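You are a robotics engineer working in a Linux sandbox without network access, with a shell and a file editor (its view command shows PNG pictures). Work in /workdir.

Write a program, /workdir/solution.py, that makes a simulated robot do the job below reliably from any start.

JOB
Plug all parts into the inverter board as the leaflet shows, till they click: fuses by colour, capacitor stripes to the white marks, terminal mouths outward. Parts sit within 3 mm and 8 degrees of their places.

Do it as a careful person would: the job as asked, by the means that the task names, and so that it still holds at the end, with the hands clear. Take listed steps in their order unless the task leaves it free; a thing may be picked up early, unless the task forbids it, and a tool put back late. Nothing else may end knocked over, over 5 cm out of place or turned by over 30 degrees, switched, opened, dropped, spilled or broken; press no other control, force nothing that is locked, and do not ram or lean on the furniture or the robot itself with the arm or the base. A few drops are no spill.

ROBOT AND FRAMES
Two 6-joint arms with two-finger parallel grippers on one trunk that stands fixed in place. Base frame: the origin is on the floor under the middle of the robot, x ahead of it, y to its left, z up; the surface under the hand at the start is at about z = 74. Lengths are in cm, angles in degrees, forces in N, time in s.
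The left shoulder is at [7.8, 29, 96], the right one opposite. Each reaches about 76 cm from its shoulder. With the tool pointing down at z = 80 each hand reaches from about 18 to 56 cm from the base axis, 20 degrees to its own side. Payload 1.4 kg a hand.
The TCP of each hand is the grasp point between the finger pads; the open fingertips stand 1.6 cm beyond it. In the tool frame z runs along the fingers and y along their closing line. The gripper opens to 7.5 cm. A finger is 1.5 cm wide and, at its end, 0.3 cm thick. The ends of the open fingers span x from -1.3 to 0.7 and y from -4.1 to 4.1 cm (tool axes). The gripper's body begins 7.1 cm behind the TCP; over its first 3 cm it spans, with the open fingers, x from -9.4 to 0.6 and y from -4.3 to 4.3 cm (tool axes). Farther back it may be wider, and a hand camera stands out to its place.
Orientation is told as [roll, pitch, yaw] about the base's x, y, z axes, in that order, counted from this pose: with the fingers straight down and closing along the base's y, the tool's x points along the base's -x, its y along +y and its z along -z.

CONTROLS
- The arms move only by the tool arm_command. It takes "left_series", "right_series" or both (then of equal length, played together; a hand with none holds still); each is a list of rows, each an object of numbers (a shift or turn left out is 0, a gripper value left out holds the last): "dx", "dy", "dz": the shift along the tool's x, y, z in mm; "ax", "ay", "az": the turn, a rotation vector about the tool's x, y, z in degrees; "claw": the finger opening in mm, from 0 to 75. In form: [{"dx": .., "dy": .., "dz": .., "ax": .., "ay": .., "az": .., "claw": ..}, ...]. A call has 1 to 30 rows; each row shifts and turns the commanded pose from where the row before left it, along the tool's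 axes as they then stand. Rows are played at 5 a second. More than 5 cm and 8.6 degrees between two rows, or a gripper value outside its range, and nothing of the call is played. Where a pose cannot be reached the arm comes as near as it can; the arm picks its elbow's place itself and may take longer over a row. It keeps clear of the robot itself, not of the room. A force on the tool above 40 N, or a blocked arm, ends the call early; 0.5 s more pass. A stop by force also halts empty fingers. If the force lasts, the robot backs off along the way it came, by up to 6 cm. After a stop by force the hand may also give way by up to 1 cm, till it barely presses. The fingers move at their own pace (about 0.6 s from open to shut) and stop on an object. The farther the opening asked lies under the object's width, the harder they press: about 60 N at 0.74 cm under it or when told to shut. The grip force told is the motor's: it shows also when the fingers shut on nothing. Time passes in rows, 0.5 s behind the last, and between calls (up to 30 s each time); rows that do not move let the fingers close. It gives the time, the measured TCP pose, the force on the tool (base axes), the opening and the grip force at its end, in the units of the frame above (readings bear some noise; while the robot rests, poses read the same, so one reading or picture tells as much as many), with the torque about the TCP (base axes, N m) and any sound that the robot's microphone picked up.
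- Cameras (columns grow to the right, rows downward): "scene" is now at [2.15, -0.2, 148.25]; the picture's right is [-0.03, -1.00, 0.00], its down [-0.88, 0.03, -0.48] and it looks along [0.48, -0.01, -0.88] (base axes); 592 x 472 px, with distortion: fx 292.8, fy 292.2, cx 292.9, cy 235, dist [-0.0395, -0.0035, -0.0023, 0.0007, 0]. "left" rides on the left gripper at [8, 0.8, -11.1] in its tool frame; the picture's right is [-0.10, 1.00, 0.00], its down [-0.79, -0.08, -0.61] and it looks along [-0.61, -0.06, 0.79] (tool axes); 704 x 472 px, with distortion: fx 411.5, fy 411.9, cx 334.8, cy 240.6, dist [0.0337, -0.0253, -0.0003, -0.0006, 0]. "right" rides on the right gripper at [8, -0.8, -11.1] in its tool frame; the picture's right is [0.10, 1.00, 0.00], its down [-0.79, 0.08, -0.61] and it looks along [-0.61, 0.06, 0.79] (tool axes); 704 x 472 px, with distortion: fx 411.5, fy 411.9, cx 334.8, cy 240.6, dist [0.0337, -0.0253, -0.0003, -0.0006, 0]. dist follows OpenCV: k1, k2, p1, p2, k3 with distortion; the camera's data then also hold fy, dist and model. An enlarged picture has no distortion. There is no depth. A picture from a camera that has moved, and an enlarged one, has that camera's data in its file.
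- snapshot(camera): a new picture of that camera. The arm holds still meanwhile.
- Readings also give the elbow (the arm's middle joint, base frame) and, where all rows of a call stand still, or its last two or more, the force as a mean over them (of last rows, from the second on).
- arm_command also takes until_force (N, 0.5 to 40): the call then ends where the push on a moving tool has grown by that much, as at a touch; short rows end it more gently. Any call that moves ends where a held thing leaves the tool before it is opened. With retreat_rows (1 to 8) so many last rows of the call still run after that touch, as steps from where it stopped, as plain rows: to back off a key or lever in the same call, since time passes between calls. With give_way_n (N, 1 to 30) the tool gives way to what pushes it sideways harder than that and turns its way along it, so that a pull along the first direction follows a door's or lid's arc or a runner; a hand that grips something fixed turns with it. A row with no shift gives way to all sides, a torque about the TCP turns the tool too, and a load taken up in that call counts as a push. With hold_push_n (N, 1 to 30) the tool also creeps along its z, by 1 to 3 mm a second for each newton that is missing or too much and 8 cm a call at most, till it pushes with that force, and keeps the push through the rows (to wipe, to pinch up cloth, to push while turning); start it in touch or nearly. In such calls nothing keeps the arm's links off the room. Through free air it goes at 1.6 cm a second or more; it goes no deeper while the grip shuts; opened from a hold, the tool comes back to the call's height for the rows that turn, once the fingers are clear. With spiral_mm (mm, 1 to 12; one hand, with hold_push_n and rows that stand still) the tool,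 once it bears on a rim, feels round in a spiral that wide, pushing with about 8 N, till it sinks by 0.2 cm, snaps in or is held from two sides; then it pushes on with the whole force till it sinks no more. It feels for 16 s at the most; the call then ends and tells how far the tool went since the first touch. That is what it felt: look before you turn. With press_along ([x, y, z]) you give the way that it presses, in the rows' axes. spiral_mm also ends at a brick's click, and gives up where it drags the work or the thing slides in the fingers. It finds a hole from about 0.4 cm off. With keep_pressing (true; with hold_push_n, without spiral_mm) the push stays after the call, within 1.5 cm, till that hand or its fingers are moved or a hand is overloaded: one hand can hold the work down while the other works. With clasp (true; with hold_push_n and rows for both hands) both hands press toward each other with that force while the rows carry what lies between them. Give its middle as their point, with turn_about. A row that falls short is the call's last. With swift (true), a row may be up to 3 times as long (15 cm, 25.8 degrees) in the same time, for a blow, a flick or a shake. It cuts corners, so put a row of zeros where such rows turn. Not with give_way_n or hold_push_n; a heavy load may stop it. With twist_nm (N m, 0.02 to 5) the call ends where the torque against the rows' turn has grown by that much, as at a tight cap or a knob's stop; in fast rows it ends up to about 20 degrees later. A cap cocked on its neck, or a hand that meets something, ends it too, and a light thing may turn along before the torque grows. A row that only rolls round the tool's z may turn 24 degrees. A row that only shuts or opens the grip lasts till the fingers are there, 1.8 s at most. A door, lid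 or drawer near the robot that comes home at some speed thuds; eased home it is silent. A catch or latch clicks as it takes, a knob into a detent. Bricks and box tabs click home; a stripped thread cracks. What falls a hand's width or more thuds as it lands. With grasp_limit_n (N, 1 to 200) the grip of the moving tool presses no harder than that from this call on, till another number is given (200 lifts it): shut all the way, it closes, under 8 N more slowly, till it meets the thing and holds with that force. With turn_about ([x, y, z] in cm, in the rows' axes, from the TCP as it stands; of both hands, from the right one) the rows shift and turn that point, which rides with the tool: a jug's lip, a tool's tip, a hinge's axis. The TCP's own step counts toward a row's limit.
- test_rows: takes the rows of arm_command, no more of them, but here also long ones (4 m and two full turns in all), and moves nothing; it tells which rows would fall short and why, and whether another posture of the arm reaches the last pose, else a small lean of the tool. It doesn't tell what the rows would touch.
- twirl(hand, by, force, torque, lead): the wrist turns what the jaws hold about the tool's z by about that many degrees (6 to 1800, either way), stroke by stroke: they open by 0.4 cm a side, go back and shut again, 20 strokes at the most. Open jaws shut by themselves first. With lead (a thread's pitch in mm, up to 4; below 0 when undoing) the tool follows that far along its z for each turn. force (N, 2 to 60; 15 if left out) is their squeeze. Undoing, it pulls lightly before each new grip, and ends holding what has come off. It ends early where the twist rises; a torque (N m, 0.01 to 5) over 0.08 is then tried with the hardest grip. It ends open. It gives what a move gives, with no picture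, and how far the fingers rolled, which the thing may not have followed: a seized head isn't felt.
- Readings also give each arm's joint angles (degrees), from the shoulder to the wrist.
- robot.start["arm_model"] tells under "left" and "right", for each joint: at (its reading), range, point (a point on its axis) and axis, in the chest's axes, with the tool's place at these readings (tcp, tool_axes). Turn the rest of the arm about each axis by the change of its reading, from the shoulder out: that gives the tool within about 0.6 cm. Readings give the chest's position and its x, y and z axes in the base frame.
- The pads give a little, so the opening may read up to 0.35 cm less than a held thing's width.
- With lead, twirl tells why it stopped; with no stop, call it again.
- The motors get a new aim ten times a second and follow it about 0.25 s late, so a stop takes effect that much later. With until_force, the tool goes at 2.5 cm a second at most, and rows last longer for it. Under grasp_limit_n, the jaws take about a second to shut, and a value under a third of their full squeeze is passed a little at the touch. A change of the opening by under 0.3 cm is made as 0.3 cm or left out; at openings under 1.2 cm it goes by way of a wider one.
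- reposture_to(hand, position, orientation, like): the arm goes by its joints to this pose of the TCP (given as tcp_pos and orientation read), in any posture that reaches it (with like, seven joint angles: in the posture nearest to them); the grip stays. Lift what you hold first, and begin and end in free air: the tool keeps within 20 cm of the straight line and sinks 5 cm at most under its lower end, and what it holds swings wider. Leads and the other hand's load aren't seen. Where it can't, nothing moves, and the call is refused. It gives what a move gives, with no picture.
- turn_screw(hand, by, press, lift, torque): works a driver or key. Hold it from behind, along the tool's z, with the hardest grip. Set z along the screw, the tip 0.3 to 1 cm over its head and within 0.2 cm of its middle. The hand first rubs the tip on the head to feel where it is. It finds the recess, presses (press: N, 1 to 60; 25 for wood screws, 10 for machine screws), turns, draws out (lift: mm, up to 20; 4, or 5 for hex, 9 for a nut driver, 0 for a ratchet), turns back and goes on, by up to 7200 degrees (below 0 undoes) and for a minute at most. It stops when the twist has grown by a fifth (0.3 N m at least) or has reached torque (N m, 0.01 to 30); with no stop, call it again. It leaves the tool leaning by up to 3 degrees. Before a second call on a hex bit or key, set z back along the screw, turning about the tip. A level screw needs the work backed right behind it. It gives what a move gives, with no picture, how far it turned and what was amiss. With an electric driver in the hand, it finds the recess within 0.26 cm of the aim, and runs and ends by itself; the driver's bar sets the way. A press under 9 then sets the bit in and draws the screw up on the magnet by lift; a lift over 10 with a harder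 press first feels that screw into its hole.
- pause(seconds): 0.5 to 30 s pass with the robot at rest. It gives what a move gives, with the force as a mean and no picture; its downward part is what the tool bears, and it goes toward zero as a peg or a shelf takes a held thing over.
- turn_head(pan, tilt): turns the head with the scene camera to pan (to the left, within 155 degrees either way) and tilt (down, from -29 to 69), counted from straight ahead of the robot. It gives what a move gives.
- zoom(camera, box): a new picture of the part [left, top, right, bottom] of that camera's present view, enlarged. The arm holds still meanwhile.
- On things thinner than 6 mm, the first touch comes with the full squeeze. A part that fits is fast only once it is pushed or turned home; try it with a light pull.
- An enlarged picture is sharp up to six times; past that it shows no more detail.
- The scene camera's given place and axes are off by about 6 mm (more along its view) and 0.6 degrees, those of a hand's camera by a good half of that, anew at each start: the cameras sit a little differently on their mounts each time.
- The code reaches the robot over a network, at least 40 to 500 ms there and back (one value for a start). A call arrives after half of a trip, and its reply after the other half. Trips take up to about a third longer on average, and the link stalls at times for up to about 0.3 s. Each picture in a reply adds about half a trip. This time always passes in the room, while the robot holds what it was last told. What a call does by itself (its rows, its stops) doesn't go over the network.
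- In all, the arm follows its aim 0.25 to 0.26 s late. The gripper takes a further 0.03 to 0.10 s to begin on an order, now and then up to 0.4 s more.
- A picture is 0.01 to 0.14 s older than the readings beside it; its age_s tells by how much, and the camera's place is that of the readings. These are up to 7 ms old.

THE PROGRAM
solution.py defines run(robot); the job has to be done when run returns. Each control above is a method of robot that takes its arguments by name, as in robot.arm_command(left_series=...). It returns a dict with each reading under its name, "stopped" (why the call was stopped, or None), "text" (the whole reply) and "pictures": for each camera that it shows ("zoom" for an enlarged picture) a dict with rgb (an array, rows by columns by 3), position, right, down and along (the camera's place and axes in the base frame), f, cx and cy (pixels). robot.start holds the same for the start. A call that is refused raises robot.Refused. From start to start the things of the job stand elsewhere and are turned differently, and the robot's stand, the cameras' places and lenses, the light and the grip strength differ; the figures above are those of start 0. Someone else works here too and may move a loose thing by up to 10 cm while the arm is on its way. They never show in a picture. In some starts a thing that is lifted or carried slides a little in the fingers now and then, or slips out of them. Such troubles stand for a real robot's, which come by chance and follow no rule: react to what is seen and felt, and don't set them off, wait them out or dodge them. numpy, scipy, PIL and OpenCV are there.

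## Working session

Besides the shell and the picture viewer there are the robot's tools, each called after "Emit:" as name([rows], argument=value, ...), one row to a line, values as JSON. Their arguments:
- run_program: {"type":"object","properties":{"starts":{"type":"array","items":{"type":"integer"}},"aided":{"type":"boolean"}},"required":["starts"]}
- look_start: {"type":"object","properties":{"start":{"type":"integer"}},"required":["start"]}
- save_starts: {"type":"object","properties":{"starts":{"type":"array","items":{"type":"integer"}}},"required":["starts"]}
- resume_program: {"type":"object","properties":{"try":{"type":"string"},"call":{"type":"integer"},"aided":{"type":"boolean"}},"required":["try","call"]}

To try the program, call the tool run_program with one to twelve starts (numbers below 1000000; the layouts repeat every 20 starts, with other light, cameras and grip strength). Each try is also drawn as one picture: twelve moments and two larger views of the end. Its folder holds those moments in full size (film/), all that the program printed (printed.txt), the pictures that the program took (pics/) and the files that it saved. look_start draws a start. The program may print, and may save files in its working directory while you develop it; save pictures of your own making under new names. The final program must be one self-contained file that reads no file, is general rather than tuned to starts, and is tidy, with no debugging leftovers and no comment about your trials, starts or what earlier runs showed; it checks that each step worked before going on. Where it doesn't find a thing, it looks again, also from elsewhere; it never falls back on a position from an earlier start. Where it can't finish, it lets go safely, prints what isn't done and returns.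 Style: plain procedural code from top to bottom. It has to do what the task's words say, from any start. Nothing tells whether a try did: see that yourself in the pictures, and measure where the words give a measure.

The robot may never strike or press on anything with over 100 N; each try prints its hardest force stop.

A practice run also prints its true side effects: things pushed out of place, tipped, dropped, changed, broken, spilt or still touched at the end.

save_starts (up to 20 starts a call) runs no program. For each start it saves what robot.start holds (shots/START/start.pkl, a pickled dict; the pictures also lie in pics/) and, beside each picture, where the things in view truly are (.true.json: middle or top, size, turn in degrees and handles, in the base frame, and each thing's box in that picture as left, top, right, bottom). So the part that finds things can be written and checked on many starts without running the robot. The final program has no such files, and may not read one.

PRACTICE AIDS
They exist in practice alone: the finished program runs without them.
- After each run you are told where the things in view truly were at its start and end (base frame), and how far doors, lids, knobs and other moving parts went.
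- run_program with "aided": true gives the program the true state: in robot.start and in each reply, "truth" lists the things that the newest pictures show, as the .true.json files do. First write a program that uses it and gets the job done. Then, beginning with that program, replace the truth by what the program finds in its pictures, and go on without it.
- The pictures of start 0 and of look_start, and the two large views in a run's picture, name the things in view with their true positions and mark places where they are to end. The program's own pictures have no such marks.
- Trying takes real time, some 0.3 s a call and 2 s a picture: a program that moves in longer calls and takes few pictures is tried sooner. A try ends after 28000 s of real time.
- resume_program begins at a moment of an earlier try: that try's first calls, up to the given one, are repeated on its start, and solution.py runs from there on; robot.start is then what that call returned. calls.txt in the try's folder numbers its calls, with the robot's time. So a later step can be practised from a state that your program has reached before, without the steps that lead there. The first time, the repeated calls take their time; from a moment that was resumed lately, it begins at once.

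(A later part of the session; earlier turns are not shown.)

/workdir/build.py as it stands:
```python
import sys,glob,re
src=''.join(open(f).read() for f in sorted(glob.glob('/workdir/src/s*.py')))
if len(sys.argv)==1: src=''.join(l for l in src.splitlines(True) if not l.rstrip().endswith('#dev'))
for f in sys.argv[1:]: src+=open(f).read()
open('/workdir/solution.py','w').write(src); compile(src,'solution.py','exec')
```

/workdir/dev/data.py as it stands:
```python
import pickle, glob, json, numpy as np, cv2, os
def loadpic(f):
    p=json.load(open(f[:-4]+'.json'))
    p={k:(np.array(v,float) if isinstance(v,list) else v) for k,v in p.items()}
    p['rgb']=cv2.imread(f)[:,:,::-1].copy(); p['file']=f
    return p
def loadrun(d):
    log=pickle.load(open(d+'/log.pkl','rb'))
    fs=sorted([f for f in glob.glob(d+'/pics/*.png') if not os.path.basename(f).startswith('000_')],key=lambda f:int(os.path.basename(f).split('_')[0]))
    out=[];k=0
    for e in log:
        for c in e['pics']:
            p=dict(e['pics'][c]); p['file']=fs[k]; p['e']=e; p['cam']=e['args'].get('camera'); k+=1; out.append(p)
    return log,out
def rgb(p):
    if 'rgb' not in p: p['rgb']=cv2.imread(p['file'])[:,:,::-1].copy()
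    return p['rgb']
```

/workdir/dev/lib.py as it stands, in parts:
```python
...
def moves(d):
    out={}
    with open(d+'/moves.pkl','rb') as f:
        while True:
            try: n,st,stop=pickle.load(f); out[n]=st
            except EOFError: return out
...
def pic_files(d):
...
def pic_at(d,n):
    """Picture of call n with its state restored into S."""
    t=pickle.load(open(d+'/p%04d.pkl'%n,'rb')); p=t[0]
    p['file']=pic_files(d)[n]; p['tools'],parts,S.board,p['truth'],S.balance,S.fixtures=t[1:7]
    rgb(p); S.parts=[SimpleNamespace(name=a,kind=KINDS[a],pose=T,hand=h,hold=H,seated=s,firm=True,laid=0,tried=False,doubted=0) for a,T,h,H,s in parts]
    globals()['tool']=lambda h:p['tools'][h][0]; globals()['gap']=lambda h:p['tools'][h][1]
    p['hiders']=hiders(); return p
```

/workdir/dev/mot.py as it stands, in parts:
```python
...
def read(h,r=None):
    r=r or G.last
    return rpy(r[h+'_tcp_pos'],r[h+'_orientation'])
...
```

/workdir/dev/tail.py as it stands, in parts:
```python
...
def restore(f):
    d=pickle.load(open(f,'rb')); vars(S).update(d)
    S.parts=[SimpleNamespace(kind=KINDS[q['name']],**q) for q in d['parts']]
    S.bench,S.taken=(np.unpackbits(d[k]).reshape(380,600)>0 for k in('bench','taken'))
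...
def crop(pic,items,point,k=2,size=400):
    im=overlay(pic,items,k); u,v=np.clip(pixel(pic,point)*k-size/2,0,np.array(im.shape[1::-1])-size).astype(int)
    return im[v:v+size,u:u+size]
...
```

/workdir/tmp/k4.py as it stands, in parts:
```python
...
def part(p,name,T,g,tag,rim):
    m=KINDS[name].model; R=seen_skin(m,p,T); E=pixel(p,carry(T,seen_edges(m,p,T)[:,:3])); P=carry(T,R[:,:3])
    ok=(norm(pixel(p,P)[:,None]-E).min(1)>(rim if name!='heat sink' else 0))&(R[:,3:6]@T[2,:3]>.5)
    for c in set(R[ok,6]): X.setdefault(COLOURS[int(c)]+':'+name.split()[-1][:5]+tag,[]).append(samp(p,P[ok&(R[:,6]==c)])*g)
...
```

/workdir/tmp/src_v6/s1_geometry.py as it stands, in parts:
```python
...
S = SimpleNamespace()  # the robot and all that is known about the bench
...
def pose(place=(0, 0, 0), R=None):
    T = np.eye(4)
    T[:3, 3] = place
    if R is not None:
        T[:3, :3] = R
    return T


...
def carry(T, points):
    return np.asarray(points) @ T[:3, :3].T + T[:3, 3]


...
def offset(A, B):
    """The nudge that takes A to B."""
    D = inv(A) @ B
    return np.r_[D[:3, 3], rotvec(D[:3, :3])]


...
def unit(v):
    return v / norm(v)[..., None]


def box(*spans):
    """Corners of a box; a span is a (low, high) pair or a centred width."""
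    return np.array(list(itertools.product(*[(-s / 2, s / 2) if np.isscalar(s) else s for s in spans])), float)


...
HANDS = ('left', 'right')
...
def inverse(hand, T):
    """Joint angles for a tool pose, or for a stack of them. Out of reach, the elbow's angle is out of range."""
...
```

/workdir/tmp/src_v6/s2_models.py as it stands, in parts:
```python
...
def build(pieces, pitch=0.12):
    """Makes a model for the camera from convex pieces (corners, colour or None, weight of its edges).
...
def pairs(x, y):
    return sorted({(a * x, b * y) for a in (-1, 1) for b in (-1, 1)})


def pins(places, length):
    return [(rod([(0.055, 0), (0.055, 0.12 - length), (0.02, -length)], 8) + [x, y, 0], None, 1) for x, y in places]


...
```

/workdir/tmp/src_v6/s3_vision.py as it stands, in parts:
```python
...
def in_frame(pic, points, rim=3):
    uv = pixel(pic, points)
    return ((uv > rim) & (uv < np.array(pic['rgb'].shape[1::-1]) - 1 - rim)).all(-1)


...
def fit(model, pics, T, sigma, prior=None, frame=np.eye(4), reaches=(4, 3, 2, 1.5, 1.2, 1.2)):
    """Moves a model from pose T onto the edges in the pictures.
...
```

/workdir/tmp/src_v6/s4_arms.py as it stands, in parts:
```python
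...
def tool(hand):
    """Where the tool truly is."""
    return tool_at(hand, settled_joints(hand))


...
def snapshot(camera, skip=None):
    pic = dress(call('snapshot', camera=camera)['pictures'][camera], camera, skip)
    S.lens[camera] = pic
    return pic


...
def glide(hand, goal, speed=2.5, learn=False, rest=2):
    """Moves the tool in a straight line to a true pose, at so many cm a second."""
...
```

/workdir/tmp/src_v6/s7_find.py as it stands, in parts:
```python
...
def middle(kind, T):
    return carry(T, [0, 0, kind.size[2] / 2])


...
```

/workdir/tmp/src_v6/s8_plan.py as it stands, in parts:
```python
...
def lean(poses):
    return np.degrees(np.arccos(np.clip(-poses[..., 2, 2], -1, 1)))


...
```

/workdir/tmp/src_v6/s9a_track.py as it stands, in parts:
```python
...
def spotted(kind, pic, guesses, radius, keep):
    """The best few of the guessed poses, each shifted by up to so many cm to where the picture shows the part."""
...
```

```bash
cd /workdir; export OMP_NUM_THREADS=1; cat > tmp/t15.py <<'E'
exec(open('/workdir/dev/lib.py').read())
plain=build([(box(4.6,2.4,(0,3.4)),'grey',1)]+pins(pairs(1.6,0),0.8))
ims=[]
d='runs/035_start27'; print(pic_files(d))
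for d,n in (('runs/034_start27',233),('runs/035_start27',2),('runs/035_start27',4)):
    p=pic_at(d,n); part=[q for q in S.parts if q.name=='heat sink'][0]; k=part.kind; K=part.pose; eye=p['pose'][:3,3]
    A=p['tools']['right'][0]
    res=[]
    for dd in (-1.5,-.7,0,.7,1.5,2.2):
        T=spotted(k,p,[pose(dd*unit(middle(k,K)-eye))@K],1,1)[0]
        T,_,q=fit(plain,[p],T,[1,1,1,3,3,5],None,inv(T)@pose(middle(k,T)),reaches=(6,4,3,2,1.5,1.2))
        res.append((q,T))
    q,T=max(res,key=lambda r:r[0]); ims.append(crop(p,[(plain,T)],middle(k,T),k=2,size=400))
    print(d,n,'q %.2f'%q,'known',middle(k,K),'fit',middle(k,T),'eye',eye,'tool',A[:3,3],'z',A[:3,2],'y',A[:3,1], 'rot',offset(K,T)[3:])
    print('   axes',T[:3,0],T[:3,2])
    print('    tips rel. to known centre',*[carry(A,[-0.1,s*2.75,1.5])-middle(k,K) for s in (1,-1)])
    print('    tips rel. to fit centre',*[carry(A,[-0.1,s*2.75,1.5])-middle(k,T) for s in (1,-1)])
    print('    sink in tool', carry(inv(A),middle(k,T)), 'known', carry(inv(A),middle(k,K)))
cv2.imwrite('tmp/m.png',np.hstack(ims))
E
rm -f tmp/m.png; python3 tmp/t15.py; sed -n 1,110p src/s5_room.py
```

```text
{1: 'runs/035_start27/pics/277_scene.png', 2: 'runs/035_start27/pics/278_right.png', 4: 'runs/035_start27/pics/280_right.png', 6: 'runs/035_start27/pics/282_right.png', 7: 'runs/035_start27/pics/283_zoom.png'}
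runs/034_start27 233 q 0.45 known [ 75.92 -26.45  75.18] fit [ 76.25 -26.62  75.  ] eye [ 59.07 -34.79  78.38] tool [ 70.59 -28.45  78.32] z [ 0.77  0.28 -0.58] y [-0.45  0.88 -0.17] rot [-0.16 -0.06  0.06]
   axes [-0.73  0.68  0.  ] [0.68 0.73 0.  ]
    tips rel. to known centre [-5.37  0.86  1.87] [-2.91 -3.97  2.82]
    tips rel. to fit centre [-5.7   1.04  2.05] [-3.24 -3.79  2.99]
    sink in tool [-0.7  -0.36  6.76] known [-0.76 -0.08  6.46]
runs/035_start27 2 q 0.46 known [ 75.92 -26.45  75.18] fit [ 78.13 -26.16  75.18] eye [ 62.43 -33.76  75.92] tool [ 74.   -27.54  75.95] z [ 0.77  0.28 -0.58] y [-0.44  0.88 -0.16] rot [-1.12  0.34 -0.7 ]
   axes [-0.74  0.68 -0.01] [0.68 0.74 0.02]
    tips rel. to known centre [-1.92  1.79 -0.46] [ 0.49 -3.07  0.43]
    tips rel. to fit centre [-4.13  1.5  -0.46] [-1.72 -3.36  0.43]
    sink in tool [-1.82 -0.47  4.  ] known [-0.69  0.25  2.22]
runs/035_start27 4 q 0.48 known [ 75.92 -26.45  75.18] fit [ 78.3  -25.97  74.89] eye [ 62.35 -33.78  75.74] tool [ 73.91 -27.53  75.72] z [ 0.77  0.28 -0.58] y [-0.44  0.88 -0.16] rot [ 0.14  0.54 -0.59]
   axes [-0.74  0.68 -0.01] [ 0.68  0.74 -0.  ]
    tips rel. to known centre [-2.03  1.8  -0.7 ] [ 0.4  -3.06  0.19]
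    tips rel. to fit centre [-4.41  1.33 -0.41] [-1.98 -3.53  0.48]
    sink in tool [-1.98 -0.43  4.27] known [-0.92  0.16  2.15]


# ---------------------------------------------------------------- keeping clear of things
# An obstacle is a box: (pose of its middle, half sizes, name). A hand is a set of balls: rows of place and radius.

def block(T, *spans, name=''):
    corners = box(*spans)
    return T @ pose(corners.mean(0)), np.ptp(corners, axis=0) / 2, name


STAND = ((-20, 16.4), 84, (80.2, 86.4))  # the robot's stand reaches over the bench
UNKNOWN = block(np.eye(4), (0, 200), 400, (0, TABLE_Z + 6), name='all that may stand on the bench')


def part_blocks(part_kind, T, name=''):
    size = part_kind.size
    ends = part_kind.model.corners[part_kind.model.corners[:, 2] < -0.1]
    return [block(T, size[0], size[1], (0, size[2]), name=name),
            block(T, *zip(ends.min(0)[:2], ends.max(0)[:2]), (-part_kind.pin, 0), name=name)]


def finger_balls():
    """One finger, measured from the edge of the gap."""
    balls = []
    table = np.array([(z, *x, *y) for z, x, y in FINGER[::-1]])
    for z in (1.5, 1.0, 0.4, -0.3, -1.33, -2.4, -3.6, -5.2, -7.1):
        back, front, inner, outer = (np.interp(z, table[:, 0], column) for column in table[:, 1:].T)
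        for x in np.linspace(back, front, 3 if z > 0 else 4 if z > -3 else 5):
            balls += [(x, y, z, 0.035 * (1.5 - z)) for y in (inner, outer)]
    return np.array(balls)


FINGER_BALLS = finger_balls()
BODY_BALLS = np.array([(x, y, -8.7, 1.9) for x in (-8, -5.4, -2.8, -0.3) for y in (-4, -1.4, 1.4, 4)]
                      + [(-4.4, 0, -12.5, 3.8), (-4.4, 0, -16.6, 4.4), (1.5, 0, -12.6, 1.6), (4.5, 0, -12.6, 1.6),
                         (8.6, 0, -12, 2.3)])
HAND_BALLS = np.vstack([FINGER_BALLS, FINGER_BALLS * [1, -1, 1, 1], BODY_BALLS])
JAW = np.repeat([0.5, -0.5, 0], [len(FINGER_BALLS), len(FINGER_BALLS), len(BODY_BALLS)])[:, None] * [0, 1, 0, 0]


def hand_balls(opening):
    return HAND_BALLS + np.multiply.outer(opening, JAW)


def placed(T, balls):
    """Balls carried to a pose, or to each of a stack of poses."""
    points = balls[..., :3] @ np.swapaxes(T[..., :3, :3], -1, -2) + T[..., None, :3, 3]
    return np.concatenate([points, np.broadcast_to(balls[..., 3:], (*points.shape[:-1], 1))], -1)


def arm_balls(hand, q):
    """The links above the hand."""
    _, places, axes = chain(hand, true_joints(hand, q))
    centres = [places[2] + (places[3] - places[2]) * share for share in (0, 0.25, 0.5, 0.75, 1)]
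    return placed(stand(hand), np.c_[centres + [places[4] + 4 * axes[4], places[4] - 4 * axes[4]],
                                     [6, 4.5, 4.5, 4.5, 4.6, 3.7, 3.7]])


def part_balls(part_kind):
    """Points all over a part, in its own frame."""
    (w, t, h), pin = part_kind.size, part_kind.pin
    points = itertools.product(np.linspace(-w / 2, w / 2, 3), (-t / 2, 0, t / 2), (0, h / 2, h))
    tips = part_kind.model.corners[part_kind.model.corners[:, 2] < 0.01 - pin]
    points = np.vstack([list(points), box(*zip(tips.min(0)[:2], tips.max(0)[:2]), (-pin,))])
    return np.c_[points, np.zeros(len(points))]


def clearance(balls, blocks):
    """The least distance between a set of balls (or each of a stack of sets) and the boxes; below 0 they overlap."""
    balls = balls.astype(np.float32)
    frames, halves = (np.array([b[k] for b in blocks], np.float32) for k in (0, 1))
    x, y, z = (abs(balls[..., :3] @ frames[:, :3, k].T - (frames[:, :3, k] * frames[:, :3, 3]).sum(1)) - halves[:, k]
               for k in range(3))
    outside = np.sqrt(np.maximum(x, 0) ** 2 + np.maximum(y, 0) ** 2 + np.maximum(z, 0) ** 2)
    return (outside + np.minimum(np.maximum(np.maximum(x, y), z), 0) - balls[..., 3:]).min((-1, -2))


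def near(blocks, point, distance):
    return [b for b in blocks if clearance(np.r_[point, 0][None], [b]) < distance]


def apart(a, b):
    """The least distance between two sets of balls, or between the sets of two stacks."""
    a, b = a[..., :, None, :], b[..., None, :, :]
    return (norm(a[..., :3] - b[..., :3]) - a[..., 3] - b[..., 3]).min((-1, -2))


def obstacles(skip=None):
    blocks = list(S.fixtures)
    for part in S.parts:
        if part is not skip and part.pose is not None and part.hand is None:
            blocks += part_blocks(part.kind, part.pose, part.name)
    return blocks


def held_by(hand):
    return next((part for part in S.parts if part.hand == hand), None)


def carried_balls(hand, opening):
    """The hand and what it holds, in the tool frame."""
    part = held_by(hand)
    return np.vstack([hand_balls(opening)] + ([placed(part.hold, part_balls(part.kind))] if part else []))


def whole_arm(hand, q):
    return np.vstack([placed(tool_at(hand, q), carried_balls(hand, gap(hand))), arm_balls(hand, q)])


def path_room(hand, path, balls, blocks, other):
```

View /workdir/tmp/m.png

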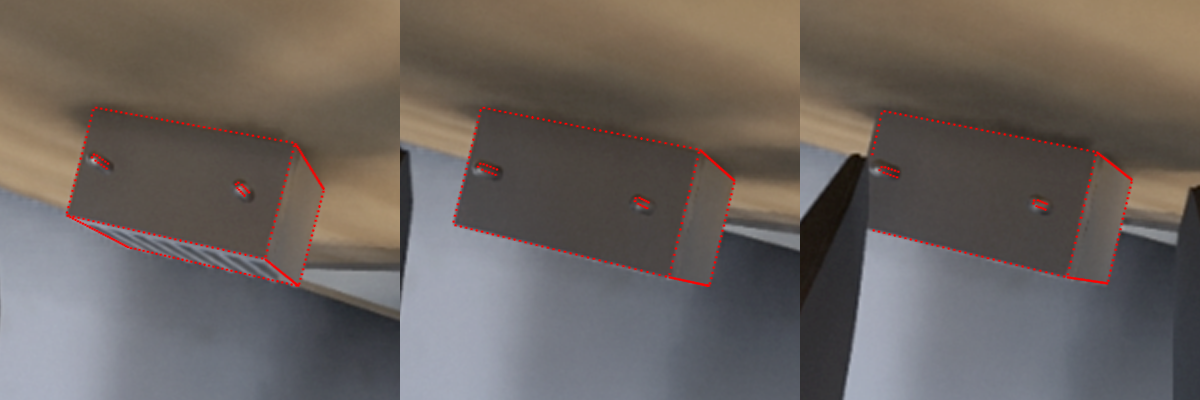

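```bash
cd /workdir; export OMP_NUM_THREADS=1; cat > tmp/t16.py <<'E'
exec(open('/workdir/dev/lib.py').read())
d='runs/035_start27'
p=pic_at(d,7); part=[q for q in S.parts if q.name=='heat sink'][0]; k=part.kind; K=part.pose
ims=[crop(p,[(k.model,K)],middle(k,K),k=3,size=500),crop(p,[],middle(k,K),k=3,size=500)]
print([ (t['name'],t['centre'],t['yaw']) for t in p['truth'] if 'sink' in t['name']])
d='runs/034_start27'
fs=pic_files(d)
for n in fs:
    if 240<n<256:
        p=pic_at(d,n)
        if p['camera']=='scene' and p['f']>1500 and in_frame(p,middle(k,K),100): ims.append(crop(p,[(k.model,K)],middle(k,K),k=2.5,size=500)); print(n,[ (t['name'],t['centre'],t['yaw']) for t in p['truth'] if 'sink' in t['name']]); break
M=moves(d)
for n in range(232,240):
    if n in M: print(n,M[n]['right'][0],M[n]['right'][1])
cv2.imwrite('tmp/m.png',np.hstack(ims))
E
rm -f tmp/m.png; python3 tmp/t16.py; cat src/s1_geometry.py | sed -n 70,148p
```

```text
[('heat sink', [76.1, -26.1, 75.2], 137.0)]
248 [('heat sink', [76.3, -26.1, 75.2], 136.0)]
232 [ -0.87  69.51  55.92   5.61  72.39 -23.4 ] [ -0.8   71.51  53.54   5.18  71.58 -23.99]
234 [ -1.47  72.88  49.6    8.01  72.49 -22.2 ] [ -1.81  74.65  48.12   8.96  72.35 -21.74]
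235 [ -0.95  78.51  40.94  11.54  72.8  -21.9 ] [ -0.43  80.46  38.55  13.35  73.55 -21.55]
236 [ -0.23  91.24  19.62  23.19  73.21 -21.6 ] [  0.2   89.85  20.94  21.73  73.88 -21.18]
237 [ -0.33  90.28  18.66  21.55  73.12 -21.91] [ -0.27  86.5   23.72  19.11  73.14 -22.5 ]
238 [ -0.36  90.29  18.85  21.69  73.   -21.99] [ -0.27  86.5   23.72  19.11  73.14 -22.5 ]
239 [ -0.39  90.4   18.8   21.69  73.   -22.  ] [ -0.27  86.5   23.72  19.11  73.14 -22.5 ]
    return v / norm(v)[..., None]


def box(*spans):
    """Corners of a box; a span is a (low, high) pair or a centred width."""
    return np.array(list(itertools.product(*[(-s / 2, s / 2) if np.isscalar(s) else s for s in spans])), float)


def rod(rings, corners=24, arc=None):
    """Corners of a round body about z, from (radius, height) rings."""
    a = np.radians(np.arange(corners) * 360 / corners if arc is None else np.linspace(*arc, corners))
    return np.vstack([np.c_[r * np.cos(a), r * np.sin(a), np.full(corners, z)] for r, z in rings])


def planes(points):
    faces = ConvexHull(points).equations
    return faces[np.unique(faces.round(4) + 0., axis=0, return_index=True)[1]]


# ---------------------------------------------------------------- the arms

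HANDS = ('left', 'right')
SIDE = {'left': 1, 'right': -1}
OTHER = {'left': 'right', 'right': 'left'}
DOWN = np.diag([-1., 1, -1])
LOW = np.array([-148., -88, 10, -88, 12, -118])
HIGH = np.array([173., 118, 175, 88, 168, 118])


def chain(hand, q):
    """Tool pose, joint places and joint axes at the six joint angles q."""
    s = SIDE[hand]
    places = np.array([[6, 30 * s, 96], [8, 30 * s, 96], [8, 30 * s, 122.4], [32.5, 30 * s, 128.4],
                       [32.5, 30 * s, 121], [32.5, 30 * s, 121]])
    axes = np.array([[0., 0, -s], [0, 1, 0], [0, 1, 0], [0, 1, 0], [s, 0, 0], [0, 0, s]])
    T = np.eye(4)
    for j, angle in enumerate(q - np.array([0, 0, 90, 90, 90, 0])):
        R = rot(axes[j] * angle)
        link = pose(places[j] - R @ places[j], R)
        places[j], axes[j] = carry(T, places[j]), T[:3, :3] @ axes[j]
        T = T @ link
    return T @ pose([28.1, 30 * s, 104.37], DOWN), places, axes


def forward(hand, q):
    return chain(hand, q)[0]


def inverse(hand, T):
    """Joint angles for a tool pose, or for a stack of them. Out of reach, the elbow's angle is out of range."""
    s, x, z = SIDE[hand], T[..., :3, 0], T[..., :3, 2]
    wrist = T[..., :3, 3] - 16.63 * z - 4.4 * x - [6, 30 * s, 96]
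    swing = np.arctan2(wrist[..., 1], wrist[..., 0])
    cos, sin = np.cos(swing), np.sin(swing)
    pitch = np.arctan2(-z[..., 0] * cos - z[..., 1] * sin, -z[..., 2])
    out = np.hypot(wrist[..., 0], wrist[..., 1]) - 2 + 7.4 * np.sin(pitch)
    up = wrist[..., 2] + 7.4 * np.cos(pitch)
    upper, fore = 26.4, np.hypot(24.5, 6)
    c = (out ** 2 + up ** 2 - upper ** 2 - fore ** 2) / (2 * upper * fore)
    bend = np.arccos(np.clip(c, -1, 1))
    shoulder = np.arctan2(out, up) - np.arctan2(fore * np.sin(bend), upper + fore * np.cos(bend))
    elbow = np.where(c > 1, -c, bend + np.arctan2(6, 24.5))
    axis = np.stack([cos * np.cos(pitch), sin * np.cos(pitch), -np.sin(pitch)], -1)
    roll = np.arctan2(-(axis * T[..., :3, 1]).sum(-1), -(axis * x).sum(-1))
    lean = np.arcsin(np.clip(z[..., 1] * cos - z[..., 0] * sin, -1, 1))
    return np.degrees(np.stack([-s * swing, shoulder, elbow, np.pi + pitch - shoulder - elbow,
                                np.pi / 2 + s * lean, s * roll], -1))


def slack(q):
    """How far the nearest joint is from its end; an almost straight elbow counts as at its end."""
    return np.minimum(np.minimum(q - LOW, HIGH - q).min(-1), q[..., 2] - 16)


def joint_twists(hand, q, frame):
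    """How a frame fixed to the tool is nudged by one degree of each joint (6 x 6)."""
    tool, places, axes = chain(hand, q)
    T = tool @ frame
    return np.c_[np.radians(np.cross(axes, T[:3, 3] - places)) @ T[:3, :3], axes @ T[:3, :3]].T
```

View /workdir/tmp/m.png

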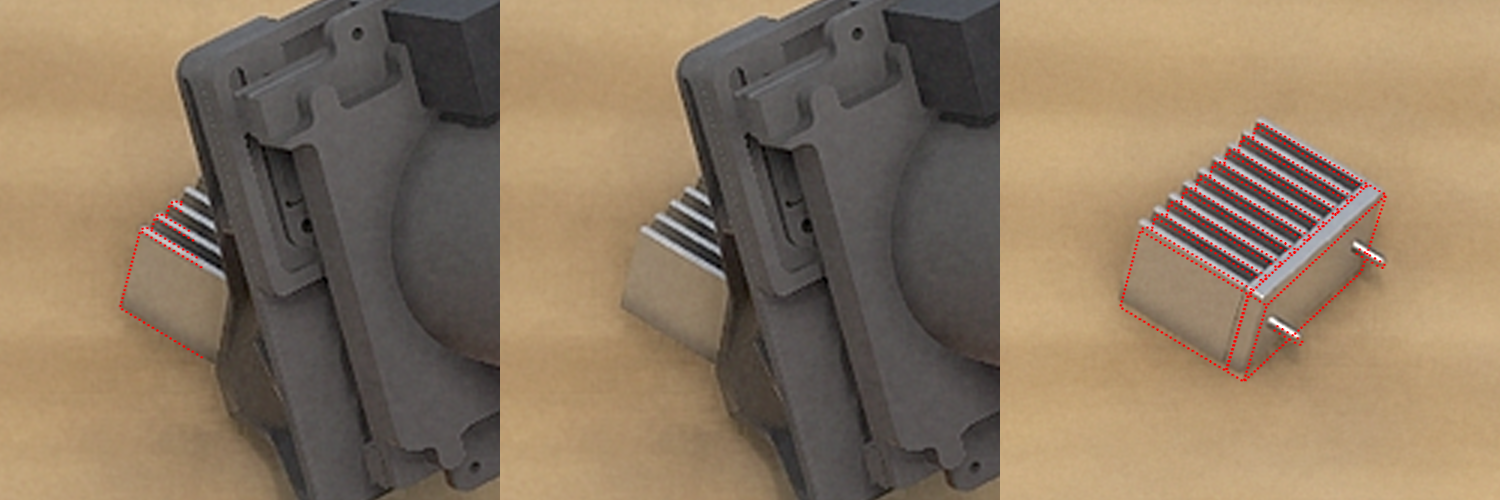

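```bash
cd /workdir; cat > dev/x11.py <<'E'
def load(d,ck,n):
    restore('/workdir/runs/%s/c%04d.pkl'%(d,ck)); S.popped=False
    for p in S.parts: p.tried=getattr(p,'tried',False); p.doubted=0
    with open('/workdir/runs/%s/moves.pkl'%d,'rb') as f:
        while True:
            k,st,_=pickle.load(f)
            if k>n: break
            S.aim={h:st[h][1] for h in HANDS}
def run(robot):
    S.robot,S.now=robot,robot.start; load('034_start27',231,237); S.random=np.random.default_rng(0)
    plain=build([(box(4.6,2.4,(0,3.4)),'grey',1)]+pins(pairs(1.6,0),0.8))
    part=[p for p in S.parts if p.name=='heat sink'][0]; k=part.kind; K=part.pose
    print('corr',S.correction['right'].round(2),'known',middle(k,K))
    G=tool('right'); ims=[]
    def look(tag):
        p=snapshot('right'); eye=p['pose'][:3,3]; res=[]
        for dd in (-1,0,1,2):
            T=spotted(k,p,[pose(dd*unit(middle(k,K)-eye))@K],1.5,1)[0]
            T,_,q=fit(plain,[p],T,[1,1,1,3,3,5],None,inv(T)@pose(middle(k,T)),reaches=(6,4,3,2,1.5,1.2)); res.append((q,T))
        q,T=max(res,key=lambda r:r[0])
        print(tag,'raw',np.delete(S.now['right_joint angles'],2),'aim',S.aim['right'].round(1),'tcp',S.now['right_tcp_pos'],'elbow',S.now['right_elbow'],'q %.2f'%q,'fit',middle(k,T).round(2),'rot',offset(K,T)[3:].round(1))
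    look('at')
    for dx,dz in ((-8,2.5),(-6,2.5),(-4.5,2.5),(-3,2.5),(-2,2.5),(-1,2.5),(-.5,2.5),(0,2.5),(.3,2.5)):
        try: glide('right',pose([dx,0,dz])@G,rest=4)
        except Trouble as t: print(t)
        look((dx,dz))
E
python3 build.py dev/tail.py dev/x11.py
```

```text
(no output)
```

Emit:
resume_program(try="034_start27", call=237, aided=true)

```text
start 27: the program ran to its end; ended at 515 s after 22 calls; force stops 0; side effects: none; picture: runs/037_start27/film.png
truly, at the start (base frame, cm): smoothing capacitor middle [53.9, 29.7, 75.2], turned -98.0 degrees; smoothing capacitor middle [32.0, 6.5, 75.2], turned 97.0 degrees; smoothing capacitor middle [50.8, 15.6, 77.0], turned -90.0 degrees; heat sink middle [76.1, -26.1, 75.2], turned 137.0 degrees; drive transformer middle [35.6, -4.7, 75.5], turned 130.0 degrees; ring choke middle [54.9, 36.8, 74.8], turned 54.0 degrees; changeover relay middle [62.5, 4.1, 75.0], turned -37.0 degrees; changeover relay middle [39.3, -30.6, 76.6], turned -100.0 degrees; blade fuse middle [28.1, 24.4, 74.4], turned -166.0 degrees; blade fuse middle [30.0, 16.9, 74.4], turned -9.0 degrees; blade fuse middle [36.4, 15.6, 75.9], turned -90.0 degrees; driver module middle [57.6, -14.3, 74.9], turned 81.0 degrees; terminal plug middle [46.4, -31.9, 75.9], turned -100.0 degrees; terminal plug middle [32.2, -29.3, 75.9], turned -100.0 degrees; parts holder middle [43.5, -27.9, 74.7], turned -100.0 degrees; parts holder middle [47.2, 19.0, 74.7], turned -90.0 degrees
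truly, at the end (base frame, cm): smoothing capacitor middle [52.7, 5.5, 77.9], turned -90.0 degrees; smoothing capacitor middle [52.7, 0.7, 77.9], turned -90.0 degrees; smoothing capacitor middle [52.7, -4.2, 77.9], turned -90.0 degrees; heat sink middle [76.1, -26.1, 75.2], turned 137.0 degrees; drive transformer middle [47.3, 5.0, 77.4], turned -90.0 degrees; ring choke middle [47.3, -0.9, 77.6], turned -90.0 degrees; changeover relay middle [62.5, 4.1, 75.0], turned -37.0 degrees; changeover relay middle [38.0, -30.2, 76.6], turned -102.0 degrees; blade fuse middle [28.1, 24.4, 74.4], turned -166.0 degrees; blade fuse middle [30.0, 16.9, 74.4], turned -9.0 degrees; blade fuse middle [36.4, 15.6, 75.9], turned -90.0 degrees; driver module middle [57.6, -14.3, 74.9], turned 81.0 degrees; terminal plug middle [45.0, -31.8, 75.9], turned -102.0 degrees; terminal plug middle [30.9, -28.6, 75.9], turned -102.0 degrees; parts holder middle [42.2, -27.7, 74.7], turned -102.0 degrees; multimeter middle [33.5, 51.5, 75.1], turned -90.0 degrees
corr [ 0.04 -0.35 -0.24 -3.81  0.67 -1.25 -0.    0.05  0.01  0.22  0.16 -0.   -2.19 -0.35 -0.09 -0.12 -0.4   0.02  0.39  0.03  0.57  0.24  0.01 -0.07] known [ 75.92 -26.45  75.18]
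at raw [ -0.3  90.3  18.7  21.6  73.1 -21.9] aim [ -0.3  86.5  23.7  19.1  73.1 -22.5] tcp [74.98, -27.13, 75.06] elbow [34.41, -30.21, 95.91] q 0.47 fit [ 78.04 -26.16  75.06] rot [-1.   0.3 -0.6]
(-8, 2.5) raw [ -0.4  58.8  79.   -6.8  73.  -22. ] aim [ -0.3  56.8  79.8  -7.8  73.1 -21.9] tcp [66.77, -27.1, 76.83] elbow [30.59, -30.2, 109.7] q 0.53 fit [ 76.2  -26.17  74.97] rot [ 0.3  0.2 -0.1]
(-6, 2.5) raw [ -0.3  62.4  70.3  -2.3  73.  -22. ] aim [ -0.3  63.9  69.2  -1.5  73.1 -21.9] tcp [68.95, -27.07, 77.53] elbow [31.4, -30.1, 108.2] q 0.49 fit [ 76.21 -26.13  75.05] rot [-0.4  0.1 -0. ]
(-4.5, 2.5) raw [ -0.3  66.   62.9   1.1  73.  -22. ] aim [ -0.3  67.5  61.7   2.3  73.1 -21.9] tcp [70.58, -27.05, 77.55] elbow [32.11, -30.1, 106.69] q 0.48 fit [ 76.24 -26.12  75.01] rot [-0.2  0.3 -0.1]
(-3, 2.5) raw [ -0.3  70.4  53.8   6.   73.  -22. ] aim [ -0.3  71.8  52.9   6.9  73.1 -21.9] tcp [72.09, -27.06, 77.62] elbow [32.89, -30.09, 104.92] q 0.44 fit [ 76.27 -26.13  75.03] rot [-0.   0.3  0.1]
(-2, 2.5) raw [ -0.3  73.6  47.6   8.6  73.  -22. ] aim [ -0.3  75.3  45.8  10.5  73.1 -21.9] tcp [73.07, -27.04, 77.54] elbow [33.3, -30.08, 103.5] q 0.43 fit [ 76.33 -26.1   75.02] rot [-0.2  0.3  0.2]
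(-1, 2.5) raw [ -0.3  77.6  39.   13.2  73.  -22. ] aim [ -0.3  79.7  36.7  15.2  73.1 -21.9] tcp [74.01, -27.08, 77.64] elbow [33.8, -30.1, 101.71] q 0.41 fit [ 76.54 -26.14  75.  ] rot [0.2 0.5 0.2]
(-0.5, 2.5) raw [ -0.3  80.9  32.1  16.9  73.  -22. ] aim [ -0.3  82.7  30.4  18.3  73.1 -21.9] tcp [74.61, -27.06, 77.72] elbow [34.11, -30.12, 100.21] q 0.41 fit [ 77.19 -25.94  74.96] rot [-0.4  0.6  0.1]
(0, 2.5) raw [ -0.3  89.8  17.2  25.5  73.  -22. ] aim [ -0.3  87.8  20.1  23.6  73.1 -21.9] tcp [74.35, -27.11, 75.52] elbow [34.4, -30.19, 96.1] q 0.18 fit [ 78.2  -26.51  74.45] rot [ 3.2 -3.6  1.6]
(0.3, 2.5) raw [ -0.1  83.7  13.6  77.   72.1 -23.5] aim [ -0.3  91.5  10.3  87.7  73.1 -21.9] tcp [57.65, -26.64, 77.65] elbow [34.2, -30.01, 98.89] q 0.47 fit [ 77.17 -27.88  74.61] rot [ 1.2 -2.1 -1.3]
```

```bash
cd /workdir; export OMP_NUM_THREADS=1; cat > tmp/t17.py <<'E'
exec(open('/workdir/dev/lib.py').read())
import re
d='runs/037_start27'
plain=build([(box(4.6,2.4,(0,3.4)),'grey',1)]+pins(pairs(1.6,0),0.8))
M=moves(d)
for n in pic_files(d):
    p=pic_at(d,n); part=[q for q in S.parts if q.name=='heat sink'][0]; k=part.kind; K=part.pose; eye=p['pose'][:3,3]
    A=p['tools']['right'][0]; res=[]
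    for dd in (-1,0,1,2):
        T=spotted(k,p,[pose(dd*unit(middle(k,K)-eye))@K],1.5,1)[0]
        T,_,q=fit(plain,[p],T,[1,1,1,3,3,5],None,inv(T)@pose(middle(k,T)),reaches=(6,4,3,2,1.5,1.2)); res.append((q,T))
    q,T=max(res,key=lambda r:r[0])
    real=pose(np.array([76.1,-26.1,75.2])-middle(k,T))@A
    m=max([x for x in M if x<n],default=None)
    print(n,'real tcp',real[:3,3],'lean %.1f'%lean(real),'nominal IK',inverse('right',real),'read',M[m]['right'][0] if m else None)
E
python3 tmp/t17.py; python3 - <<'E'
import pickle
s=pickle.load(open('/workdir/shots/7/start.pkl','rb'))
import pprint; pprint.pprint(s['arm_model']['right'],width=200)
E
```

```text
1 real tcp [ 72.07 -27.48  76.09] lean 54.8 nominal IK [ -0.42  70.23  60.11  -3.42  73.65 -23.4 ] read None
4 real tcp [ 65.76 -27.46  78.05] lean 54.3 nominal IK [ -0.47  54.37  87.7  -14.64  73.53 -23.51] read [ -0.36  58.85  78.99  -6.81  73.   -22.  ]
6 real tcp [ 67.95 -27.46  78.8 ] lean 55.1 nominal IK [ -0.46  57.3   80.16 -10.82  73.5  -23.52] read [ -0.32  62.35  70.33  -2.27  73.   -22.  ]
8 real tcp [ 69.53 -27.45  78.85] lean 55.5 nominal IK [ -0.44  60.4   73.97  -8.11  73.52 -23.53] read [ -0.29  66.1   62.85   1.04  73.02 -22.01]
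10 real tcp [ 71.   -27.45  78.87] lean 55.3 nominal IK [ -0.42  63.77  66.86  -4.22  73.52 -23.52] read [ -0.3   70.4   53.76   5.96  73.01 -22.  ]
12 real tcp [ 71.91 -27.44  78.79] lean 55.6 nominal IK [ -0.42  66.02  62.66  -2.58  73.5  -23.52] read [ -0.28  73.6   47.6    8.6   72.99 -22.  ]
14 real tcp [ 72.63 -27.44  78.9 ] lean 55.5 nominal IK [ -0.41  67.92  58.39  -0.07  73.53 -23.49] read [ -0.31  77.61  39.06  13.26  72.99 -21.99]
16 real tcp [ 72.58 -27.62  79.01] lean 55.5 nominal IK [ -0.59  67.66  58.66  -0.06  73.37 -23.62] read [ -0.29  80.92  32.1   16.88  73.   -22.  ]
18 real tcp [ 71.28 -27.11  77.09] lean 52.8 nominal IK [ -0.06  67.85  61.01   0.18  73.84 -23.26] read [ -0.33  89.84  17.23  25.52  73.01 -22.  ]
22 real tcp [ 56.13 -25.3   78.17] lean 19.6 nominal IK [  1.75  62.65  54.4   52.73  73.14 -23.18] read [ -0.09  83.74  13.61  76.98  72.1  -23.5 ]
{'at': [28.22, 10.89, 0.0, 95.7, 73.18, 89.27, 27.91],
 'axis': [[0.0, 0.0, 1.0], [-0.4728, 0.8812, 0.0], [0.0, 0.0, 0.0], [-0.4728, 0.8812, 0.0], [-0.4728, 0.8812, 0.0], [-0.8812, -0.4728, -0.0039], [-0.0026, 0.0131, -0.9999]],
 'point': [[6.0, -30.0, -4.09], [7.76, -29.05, 0.0], [7.76, -29.05, 0.0], [12.16, -26.69, 25.92], [34.35, -14.78, 24.68], [37.86, -12.9, 17.29], [34.37, -14.73, 13.75]],
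 'range': [[-148.0, 173.0], [-88.0, 118.0], [0.0, 0.0], [2.0, 175.0], [-88.0, 88.0], [2.0, 178.0], [-118.0, 118.0]],
 'slides': [False, False, False, False, False, False, False],
 'tcp': [29.94, -14.58, 0.66],
 'tool_axes': [[-1.0, -0.0053, 0.0025], [-0.0053, 0.9999, 0.0131], [-0.0026, 0.0131, -0.9999]]}
```

```bash
cd /workdir; export OMP_NUM_THREADS=1; cat > tmp/t18.py <<'E'
import glob,pickle,numpy as np
exec(open('/workdir/dev/lib.py').read())
for d in sorted(glob.glob('runs/03[1-4]_*')):
    fs=sorted(glob.glob(d+'/c0*.pkl'))
    c=pickle.load(open(fs[-1],'rb'))['correction']
    print(d[5:], *['| %s q2 %5.1f q3 %5.1f q4 %5.1f q5 %5.1f base %s'%(h[0],*c[h][1:5],c[h][12:15].round(1)) for h in HANDS])
E
python3 tmp/t18.py; sed -n 110,204p src/s5_room.py; cat tmp/p1.py
```

```text
031_start1 | l q2  -0.3 q3  -0.1 q4  -2.7 q5   0.8 base [-1.   0.4 -0. ] | r q2  -0.5 q3  -0.5 q4   3.4 q5  -0.5 base [ 1.5  0.4 -0.6]
031_start13 | l q2  -0.0 q3   0.1 q4   0.1 q5   0.2 base [-0.3 -0.2 -0.2] | r q2  -0.2 q3   0.4 q4   1.6 q5  -1.9 base [ 1.  -0.3 -0.2]
031_start3 | l q2  -0.0 q3  -0.2 q4  -1.3 q5   0.7 base [ 0.3  0.5 -0.1] | r q2  -0.0 q3   0.1 q4   0.4 q5   1.8 base [ 0.9  1.  -0.3]
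031_start7 | l q2  -0.1 q3   0.2 q4  -0.5 q5  -0.7 base [-0.6  0.7 -0.2] | r q2  -0.3 q3  -0.4 q4  -3.7 q5   0.7 base [-2.3  0.6 -0. ]
032_start11 | l q2  -0.3 q3  -1.0 q4  -4.2 q5  -2.6 base [-2.  -0.2 -0.3] | r q2   0.3 q3   0.2 q4   2.2 q5  -0.0 base [ 1.1 -0.6 -0.2]
032_start12 | l q2  -0.1 q3   0.3 q4   3.2 q5  -0.4 base [ 1.9 -0.3 -0.4] | r q2   0.1 q3  -0.1 q4  -0.4 q5  -0.7 base [ 0.5 -0.4 -0.2]
032_start15 | l q2  -0.1 q3  -0.0 q4  -2.4 q5  -0.6 base [-1.5  1.6 -0.2] | r q2   0.1 q3   0.0 q4  -2.5 q5   0.5 base [-0.7  1.7  0. ]
032_start16 | l q2  -0.4 q3  -0.1 q4   1.8 q5   0.2 base [ 1.2  0.2 -0.3] | r q2   0.2 q3   0.3 q4  -1.8 q5  -0.6 base [ 0.2  0.2 -0. ]
032_start17 | l q2  -0.1 q3   0.0 q4   0.4 q5   1.0 base [ 0.5 -0.3 -0.3] | r q2   0.1 q3   0.3 q4   0.2 q5  -0.7 base [ 0.5 -0.1 -0. ]
032_start18 | l q2   0.1 q3   0.5 q4  -0.4 q5   0.3 base [-1.  -0.6 -0.1] | r q2  -0.0 q3   0.4 q4  -0.8 q5  -0.7 base [-1.1 -0.5  0. ]
032_start19 | l q2   0.1 q3  -0.3 q4   3.0 q5   0.2 base [ 1.1 -0.  -0.5] | r q2  -0.3 q3  -0.1 q4  -1.3 q5  -1.6 base [-0.4 -0.1 -0.1]
033_start15 | l q2   0.0 q3   0.2 q4  -2.7 q5  -0.5 base [-1.5  1.6 -0.1] | r q2  -0.1 q3  -0.2 q4  -2.3 q5   0.4 base [-0.7  1.6 -0.1]
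033_start22 | l q2  -0.6 q3  -0.1 q4  -1.1 q5  -1.2 base [-0.1 -0.1 -0.2] | r q2  -0.4 q3  -0.3 q4   3.9 q5   3.3 base [ 1.6 -0.  -0.4]
033_start24 | l q2  -0.3 q3  -0.2 q4   0.2 q5   2.4 base [ 0.7 -1.3 -0.2] | r q2   0.1 q3  -0.0 q4   2.7 q5  -2.5 base [ 1.9 -1.4 -0.5]
033_start25 | l q2  -0.1 q3  -0.5 q4   4.1 q5   0.7 base [ 2.3 -0.4 -0.8] | r q2  -0.2 q3   0.3 q4   0.8 q5   2.1 base [ 1.8  0.5 -0.2]
033_start28 | l q2  -0.1 q3   0.2 q4  -1.8 q5  -1.2 base [-1.5  1.  -0. ] | r q2  -0.1 q3  -0.1 q4   0.0 q5  -0.0 base [-0.7  0.6 -0.1]
033_start29 | l q2  -0.1 q3  -0.2 q4  -4.1 q5  -1.3 base [-1.7  1.2  0.1] | r q2   0.1 q3   0.0 q4  -1.3 q5  -1.4 base [-0.7  0.6 -0. ]
034_start26 | l q2  -0.0 q3  -0.5 q4   3.2 q5   0.1 base [ 0.7 -0.9 -0.5] | r q2  -0.2 q3  -0.1 q4   2.2 q5   2.4 base [ 1.4 -0.4 -0.3]
034_start27 | l q2  -0.0 q3   0.3 q4  -0.7 q5  -0.8 base [-0.2 -0.4 -0.1] | r q2  -0.3 q3  -0.2 q4  -3.8 q5   0.7 base [-2.2 -0.4 -0.1]
034_start30 | l q2  -0.0 q3  -0.4 q4   3.6 q5   2.3 base [ 1.4  0.  -0.5] | r q2  -0.4 q3  -0.0 q4  -1.1 q5  -0.5 base [-0.1  0.1  0. ]
034_start33 | l q2   0.1 q3   0.2 q4  -0.1 q5   0.2 base [-1.   0.9 -0.1] | r q2  -0.3 q3   0.3 q4   1.6 q5  -1.8 base [-0.3  0.8 -0.1]
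034_start34 | l q2   0.1 q3  -0.3 q4   4.0 q5   1.2 base [ 0.5 -0.5 -0.4] | r q2  -0.5 q3  -0.4 q4  -2.2 q5   1.3 base [-1.9 -0.3 -0.2]
034_start80 | l q2  -0.2 q3   0.2 q4   2.0 q5   0.7 base [ 1.3  0.2 -0.2] | r q2  -0.2 q3   0.3 q4  -1.6 q5  -1.6 base [ 0.3 -0.1 -0. ]
def path_room(hand, path, balls, blocks, other):
    """How much room is to spare along a path of joint angles. Less is asked for close to its two ends."""
    samples = [path[0]]
    for a, b in zip(path, path[1:]):
        count = int((abs(b - a) * [1, 1, 0.8, 0.5, 0.4, 0.3]).max() / 2.5) + 1
        samples += [a + (b - a) * (k + 1) / count for k in range(count)]
    ends, least = [tool_at(hand, path[0]), tool_at(hand, path[-1])], 99.
    for q in samples[1:-1]:
        T = tool_at(hand, q)
        away = min(norm(T[:3, 3] - end[:3, 3]) + 0.1 * norm(offset(end, T)[3:]) for end in ends)
        all_balls = np.vstack([placed(T, balls), arm_balls(hand, q)])
        room = min(clearance(all_balls, blocks), apart(all_balls, other) - 0.5)
        least = min(least, room - min(0.3 + 0.3 * away, 2.2))
        if least < -1:
            break
    return least


def allowed(hand, aims):
    """Whether the arm's own guard lets it follow a path of joint angles past the robot's body and the other arm."""
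    path = np.vstack([S.aim[hand], *aims])
    path = np.linspace(path[:-1], path[1:], 24 // len(aims) + 1, axis=1)[:, 1:].reshape(-1, 6)
    poses = [forward(hand, q) for q in (S.aim[hand], *path)]
    rows = [row(offset(a, b)) for a, b in zip(poses, poses[1:])]
    with suppress(Trouble):
        return 'would meet' not in call('test_rows', **{hand + '_series': rows})['text']
    return True


def route(hand, goal, opening):
    """A path of joint angles to the goal that keeps clear of everything: straight, or by a few waypoints."""
    start, other = joints(hand), whole_arm(OTHER[hand], joints(OTHER[hand]))
    balls, blocks = carried_balls(hand, opening), obstacles()

    def raised(q, height):
        return rough_joints(hand, pose([0, 0, height]) @ tool_at(hand, q))

    def drawn_back(q):
        back = rough_joints(hand, tool_at(hand, q) @ pose([0, 0, -5]))
        return [back] * int(apart(whole_arm(hand, q), other) < 5 and slack(back) > 3)

    paths, leaving, arriving = [[]], drawn_back(start), drawn_back(goal)
    for height in (2, 4, 7, 11):
        paths += [[raised((start + goal) / 2, height)], [raised(start, height)], [raised(goal, height)],
                  [raised(start, height), raised(goal, height)]]
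    for spread in np.linspace(0.2, 1.5, 150):
        shift = S.random.normal(size=6) * [15, 15, 20, 30, 25, 40] * spread + np.array([0, -12, 5, 0, 0, 0]) * spread
        paths.append([start + (goal - start) * share + shift for share in ((0.5,), (0.1, 0.9))[S.random.integers(2)]])
    if leaving or arriving:
        paths = [path for vias in paths for path in (vias, leaving + vias + arriving)]
    best = (-0.9, None)
    for vias in paths:
        if all(slack(q) > 1.5 for q in vias):
            room = path_room(hand, [start] + vias + [goal], balls, blocks, other)
            if room > best[0] and not parked(OTHER[hand]) and not allowed(hand, vias + [goal]):
                say('  guard says no', hand, room)  #dev
                room = min(room - 0.8, -0.8)
            best = max(best, (room, vias), key=lambda b: b[0])
            if room > 0:
                break
    if best[1] is None:
        raise Trouble('no clear way for the %s arm' % hand)
    return best[1] + [goal]


def travel(hand, goal, claw=None, rest=2):
    """Takes the arm through free air to a true pose or to given joint angles."""
    if S.adrift[hand]:
        anchor(hand)
    goal = solve(hand, goal) if np.ndim(goal) == 2 else np.array(goal, float)
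    if slack(goal) < -1:
        raise Trouble('the %s arm does not reach that far' % hand)
    path = route(hand, goal, max(gap(hand), claw or 0))
    last = goal - ([joints(hand)] + path)[-2]
    way = np.clip(last / 1.5, -1, 1)
    path[-1] = goal + way * np.where(way > 0, *S.lag[hand])
    slow = path[-1] - last * min(0.5, 2.5 / max(abs(last).max(), 0.1))
    play(hand, path[:-1] + [slow, path[-1]], claw, rest)
    if rest and abs(joints(hand) - goal).max() > 4:
        S.adrift[hand] = True
        raise Trouble('the %s arm did not arrive' % hand)
    if rest > 2:
        learn_lag(hand, last)


PARKED = np.array([-61., 5, 95, 80, 90, 0])


def parked(hand):
    return abs(joints(hand) - PARKED).max() < 5


def park(hand):
    if not parked(hand):
        travel(hand, PARKED, rest=0)
exec(open('/workdir/dev/lib.py').read())
import time
def mock(s):
    t=shot_truth(s); H=[q for q in t if q['name']=='parts holder']
    S.correction={h:CORRECTION_MEAN.copy() for h in HANDS}; S.misses=[]; S.mount={h:pose([8,.8*SIDE[h],-11.1]) for h in HANDS}
    for h in HANDS: o=float(os.environ.get('OFF',0)); S.correction[h][3]=o; S.correction[h][12]=.33*o
    p=loadpic(glob.glob('/workdir/shots/%d/pics/*scene.png'%s)[0]); p['pose']=given_pose(p); p['hiders']=[]
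    r,g,b=np.moveaxis(p['rgb'].astype(float),-1,0); green=cv2.morphologyEx(((g>1.35*r)&(g>1.1*b)).astype(np.uint8),cv2.MORPH_CLOSE,np.ones((5,5)))
    _,_,st,mid=cv2.connectedComponentsWithStats(green); c=ground(p,mid[1+st[1:,4].argmax()],BOARD_Z)
    cand=[pose([x,y,BOARD_Z],rot([0,0,-90])) for x in(37.5,42.5,47.5) for y in(-9.5,-4.5,.5,5.5)]
    S.board=max(cand,key=lambda T:edge_scores(BOARD,p,T,shift_grid(5,1),1).max()-norm(T[:3,3]-c)*.005)
    S.stand=block(np.eye(4),*STAND,name='stand')
    S.fixtures = [block(np.eye(4), (0, 200), 400, (0, TABLE_Z), name='bench'), S.stand, block(S.board, 30.4, 17.8, (-2.2, -0.9), name='base'), block(S.board, 27, 16, (-2.2, 0), name='board')]
    S.fixtures += [block(S.board @ pose([x, 0, 0]), 1.5, 14, (-1, 0.3), name='clamp') for x in (-13.95, 13.95)]
    S.fixtures += [block(S.board @ pose([x, y, 0]), *SOCKETS[name.split()[-1]], (0, z), name='socket') for name, (x, y, z) in itertools.chain(*STEPS) if z]
    for q in H: S.fixtures.append(block(pose(q['centre'],rot([0,0,q['yaw']])),12.4,28,1.4,name='holder'))
    bx,by=S.board[:2,3]
    S.fixtures.append(block(pose([bx+22,by,74])@turn(y=10),(0,14),36,(0,29),name='leaflet'))
    S.fixtures.append(block(pose([bx-8,by+43.5,74]),20,12,(0,2.4),name='thing'))
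    S.bench=covered(box((bx-21,90),(-41,70),(0,)))
    S.parts=[SimpleNamespace(name=n,kind=KINDS[n],pose=T,hand=None,hold=None,seated=False,firm=True,laid=0,doubted=0,tried=False) for n,T in named(t)]
def dry(s):
    mock(s); out=[]; t0=time.time(); G_=globals()
    def pick(part,take): part.hand,part.hold=take[1],inv(take[2]); out[-1]+=take[1][0]+'%d'%lean(part.pose@take[2])+('(%.0f)'%take[0])*int(take[0]>5); S.w=take[3]
    def hand_over(part,seat,where): part.hand,part.hold=seat[1],inv(seat[2]); out[-1]+='H'; S.w=seat[3]
    def lay_down(part,seats): part.pose=plan_laying(part,seats,S.w); part.hand=None; part.laid+=1; out[-1]+='P>'
    def plug(part,target): h=part.hand; part.hand,part.pose,part.seated=None,target,True; out[-1]+='/%d,%d'%(lean(target@inv(part.hold)),rough_joints(h,target@inv(part.hold))[2])
    G_.update(pick=pick,hand_over=hand_over,lay_down=lay_down,plug=plug,say=lambda *a:0,gap=lambda h:S.w-.08)
    for name,slot in itertools.chain(*STEPS):
        target=S.board@pose(slot); ps=[p for p in S.parts if p.name==name and not p.seated]
        if not ps: continue
        seats=all_seatings(ps[0],target); out.append(name[:4]+':'); where=[p.pose[:2,3].round() for p in ps]
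        try:
            for n in range(9):
                part=held_by('left') or held_by('right')
                pass_on(part,target,seats) if part else fetch(name,seats)
                if any(p.seated and p.pose is target for p in S.parts): break
            else: raise Trouble('loop')
        except Trouble as e:
            out[-1]+='FAIL(%s %s)'%(e,where); p=ps[0]; p.hand,p.pose,p.seated=None,target,True; S.parts=[q for q in S.parts if q.pose is not None]
    print(s,S.board[:2,3],'%.0fs'%(time.time()-t0),' '.join(out),flush=True)
if __name__=='__main__':
    for s in map(int,sys.argv[1:]): dry(s)
```

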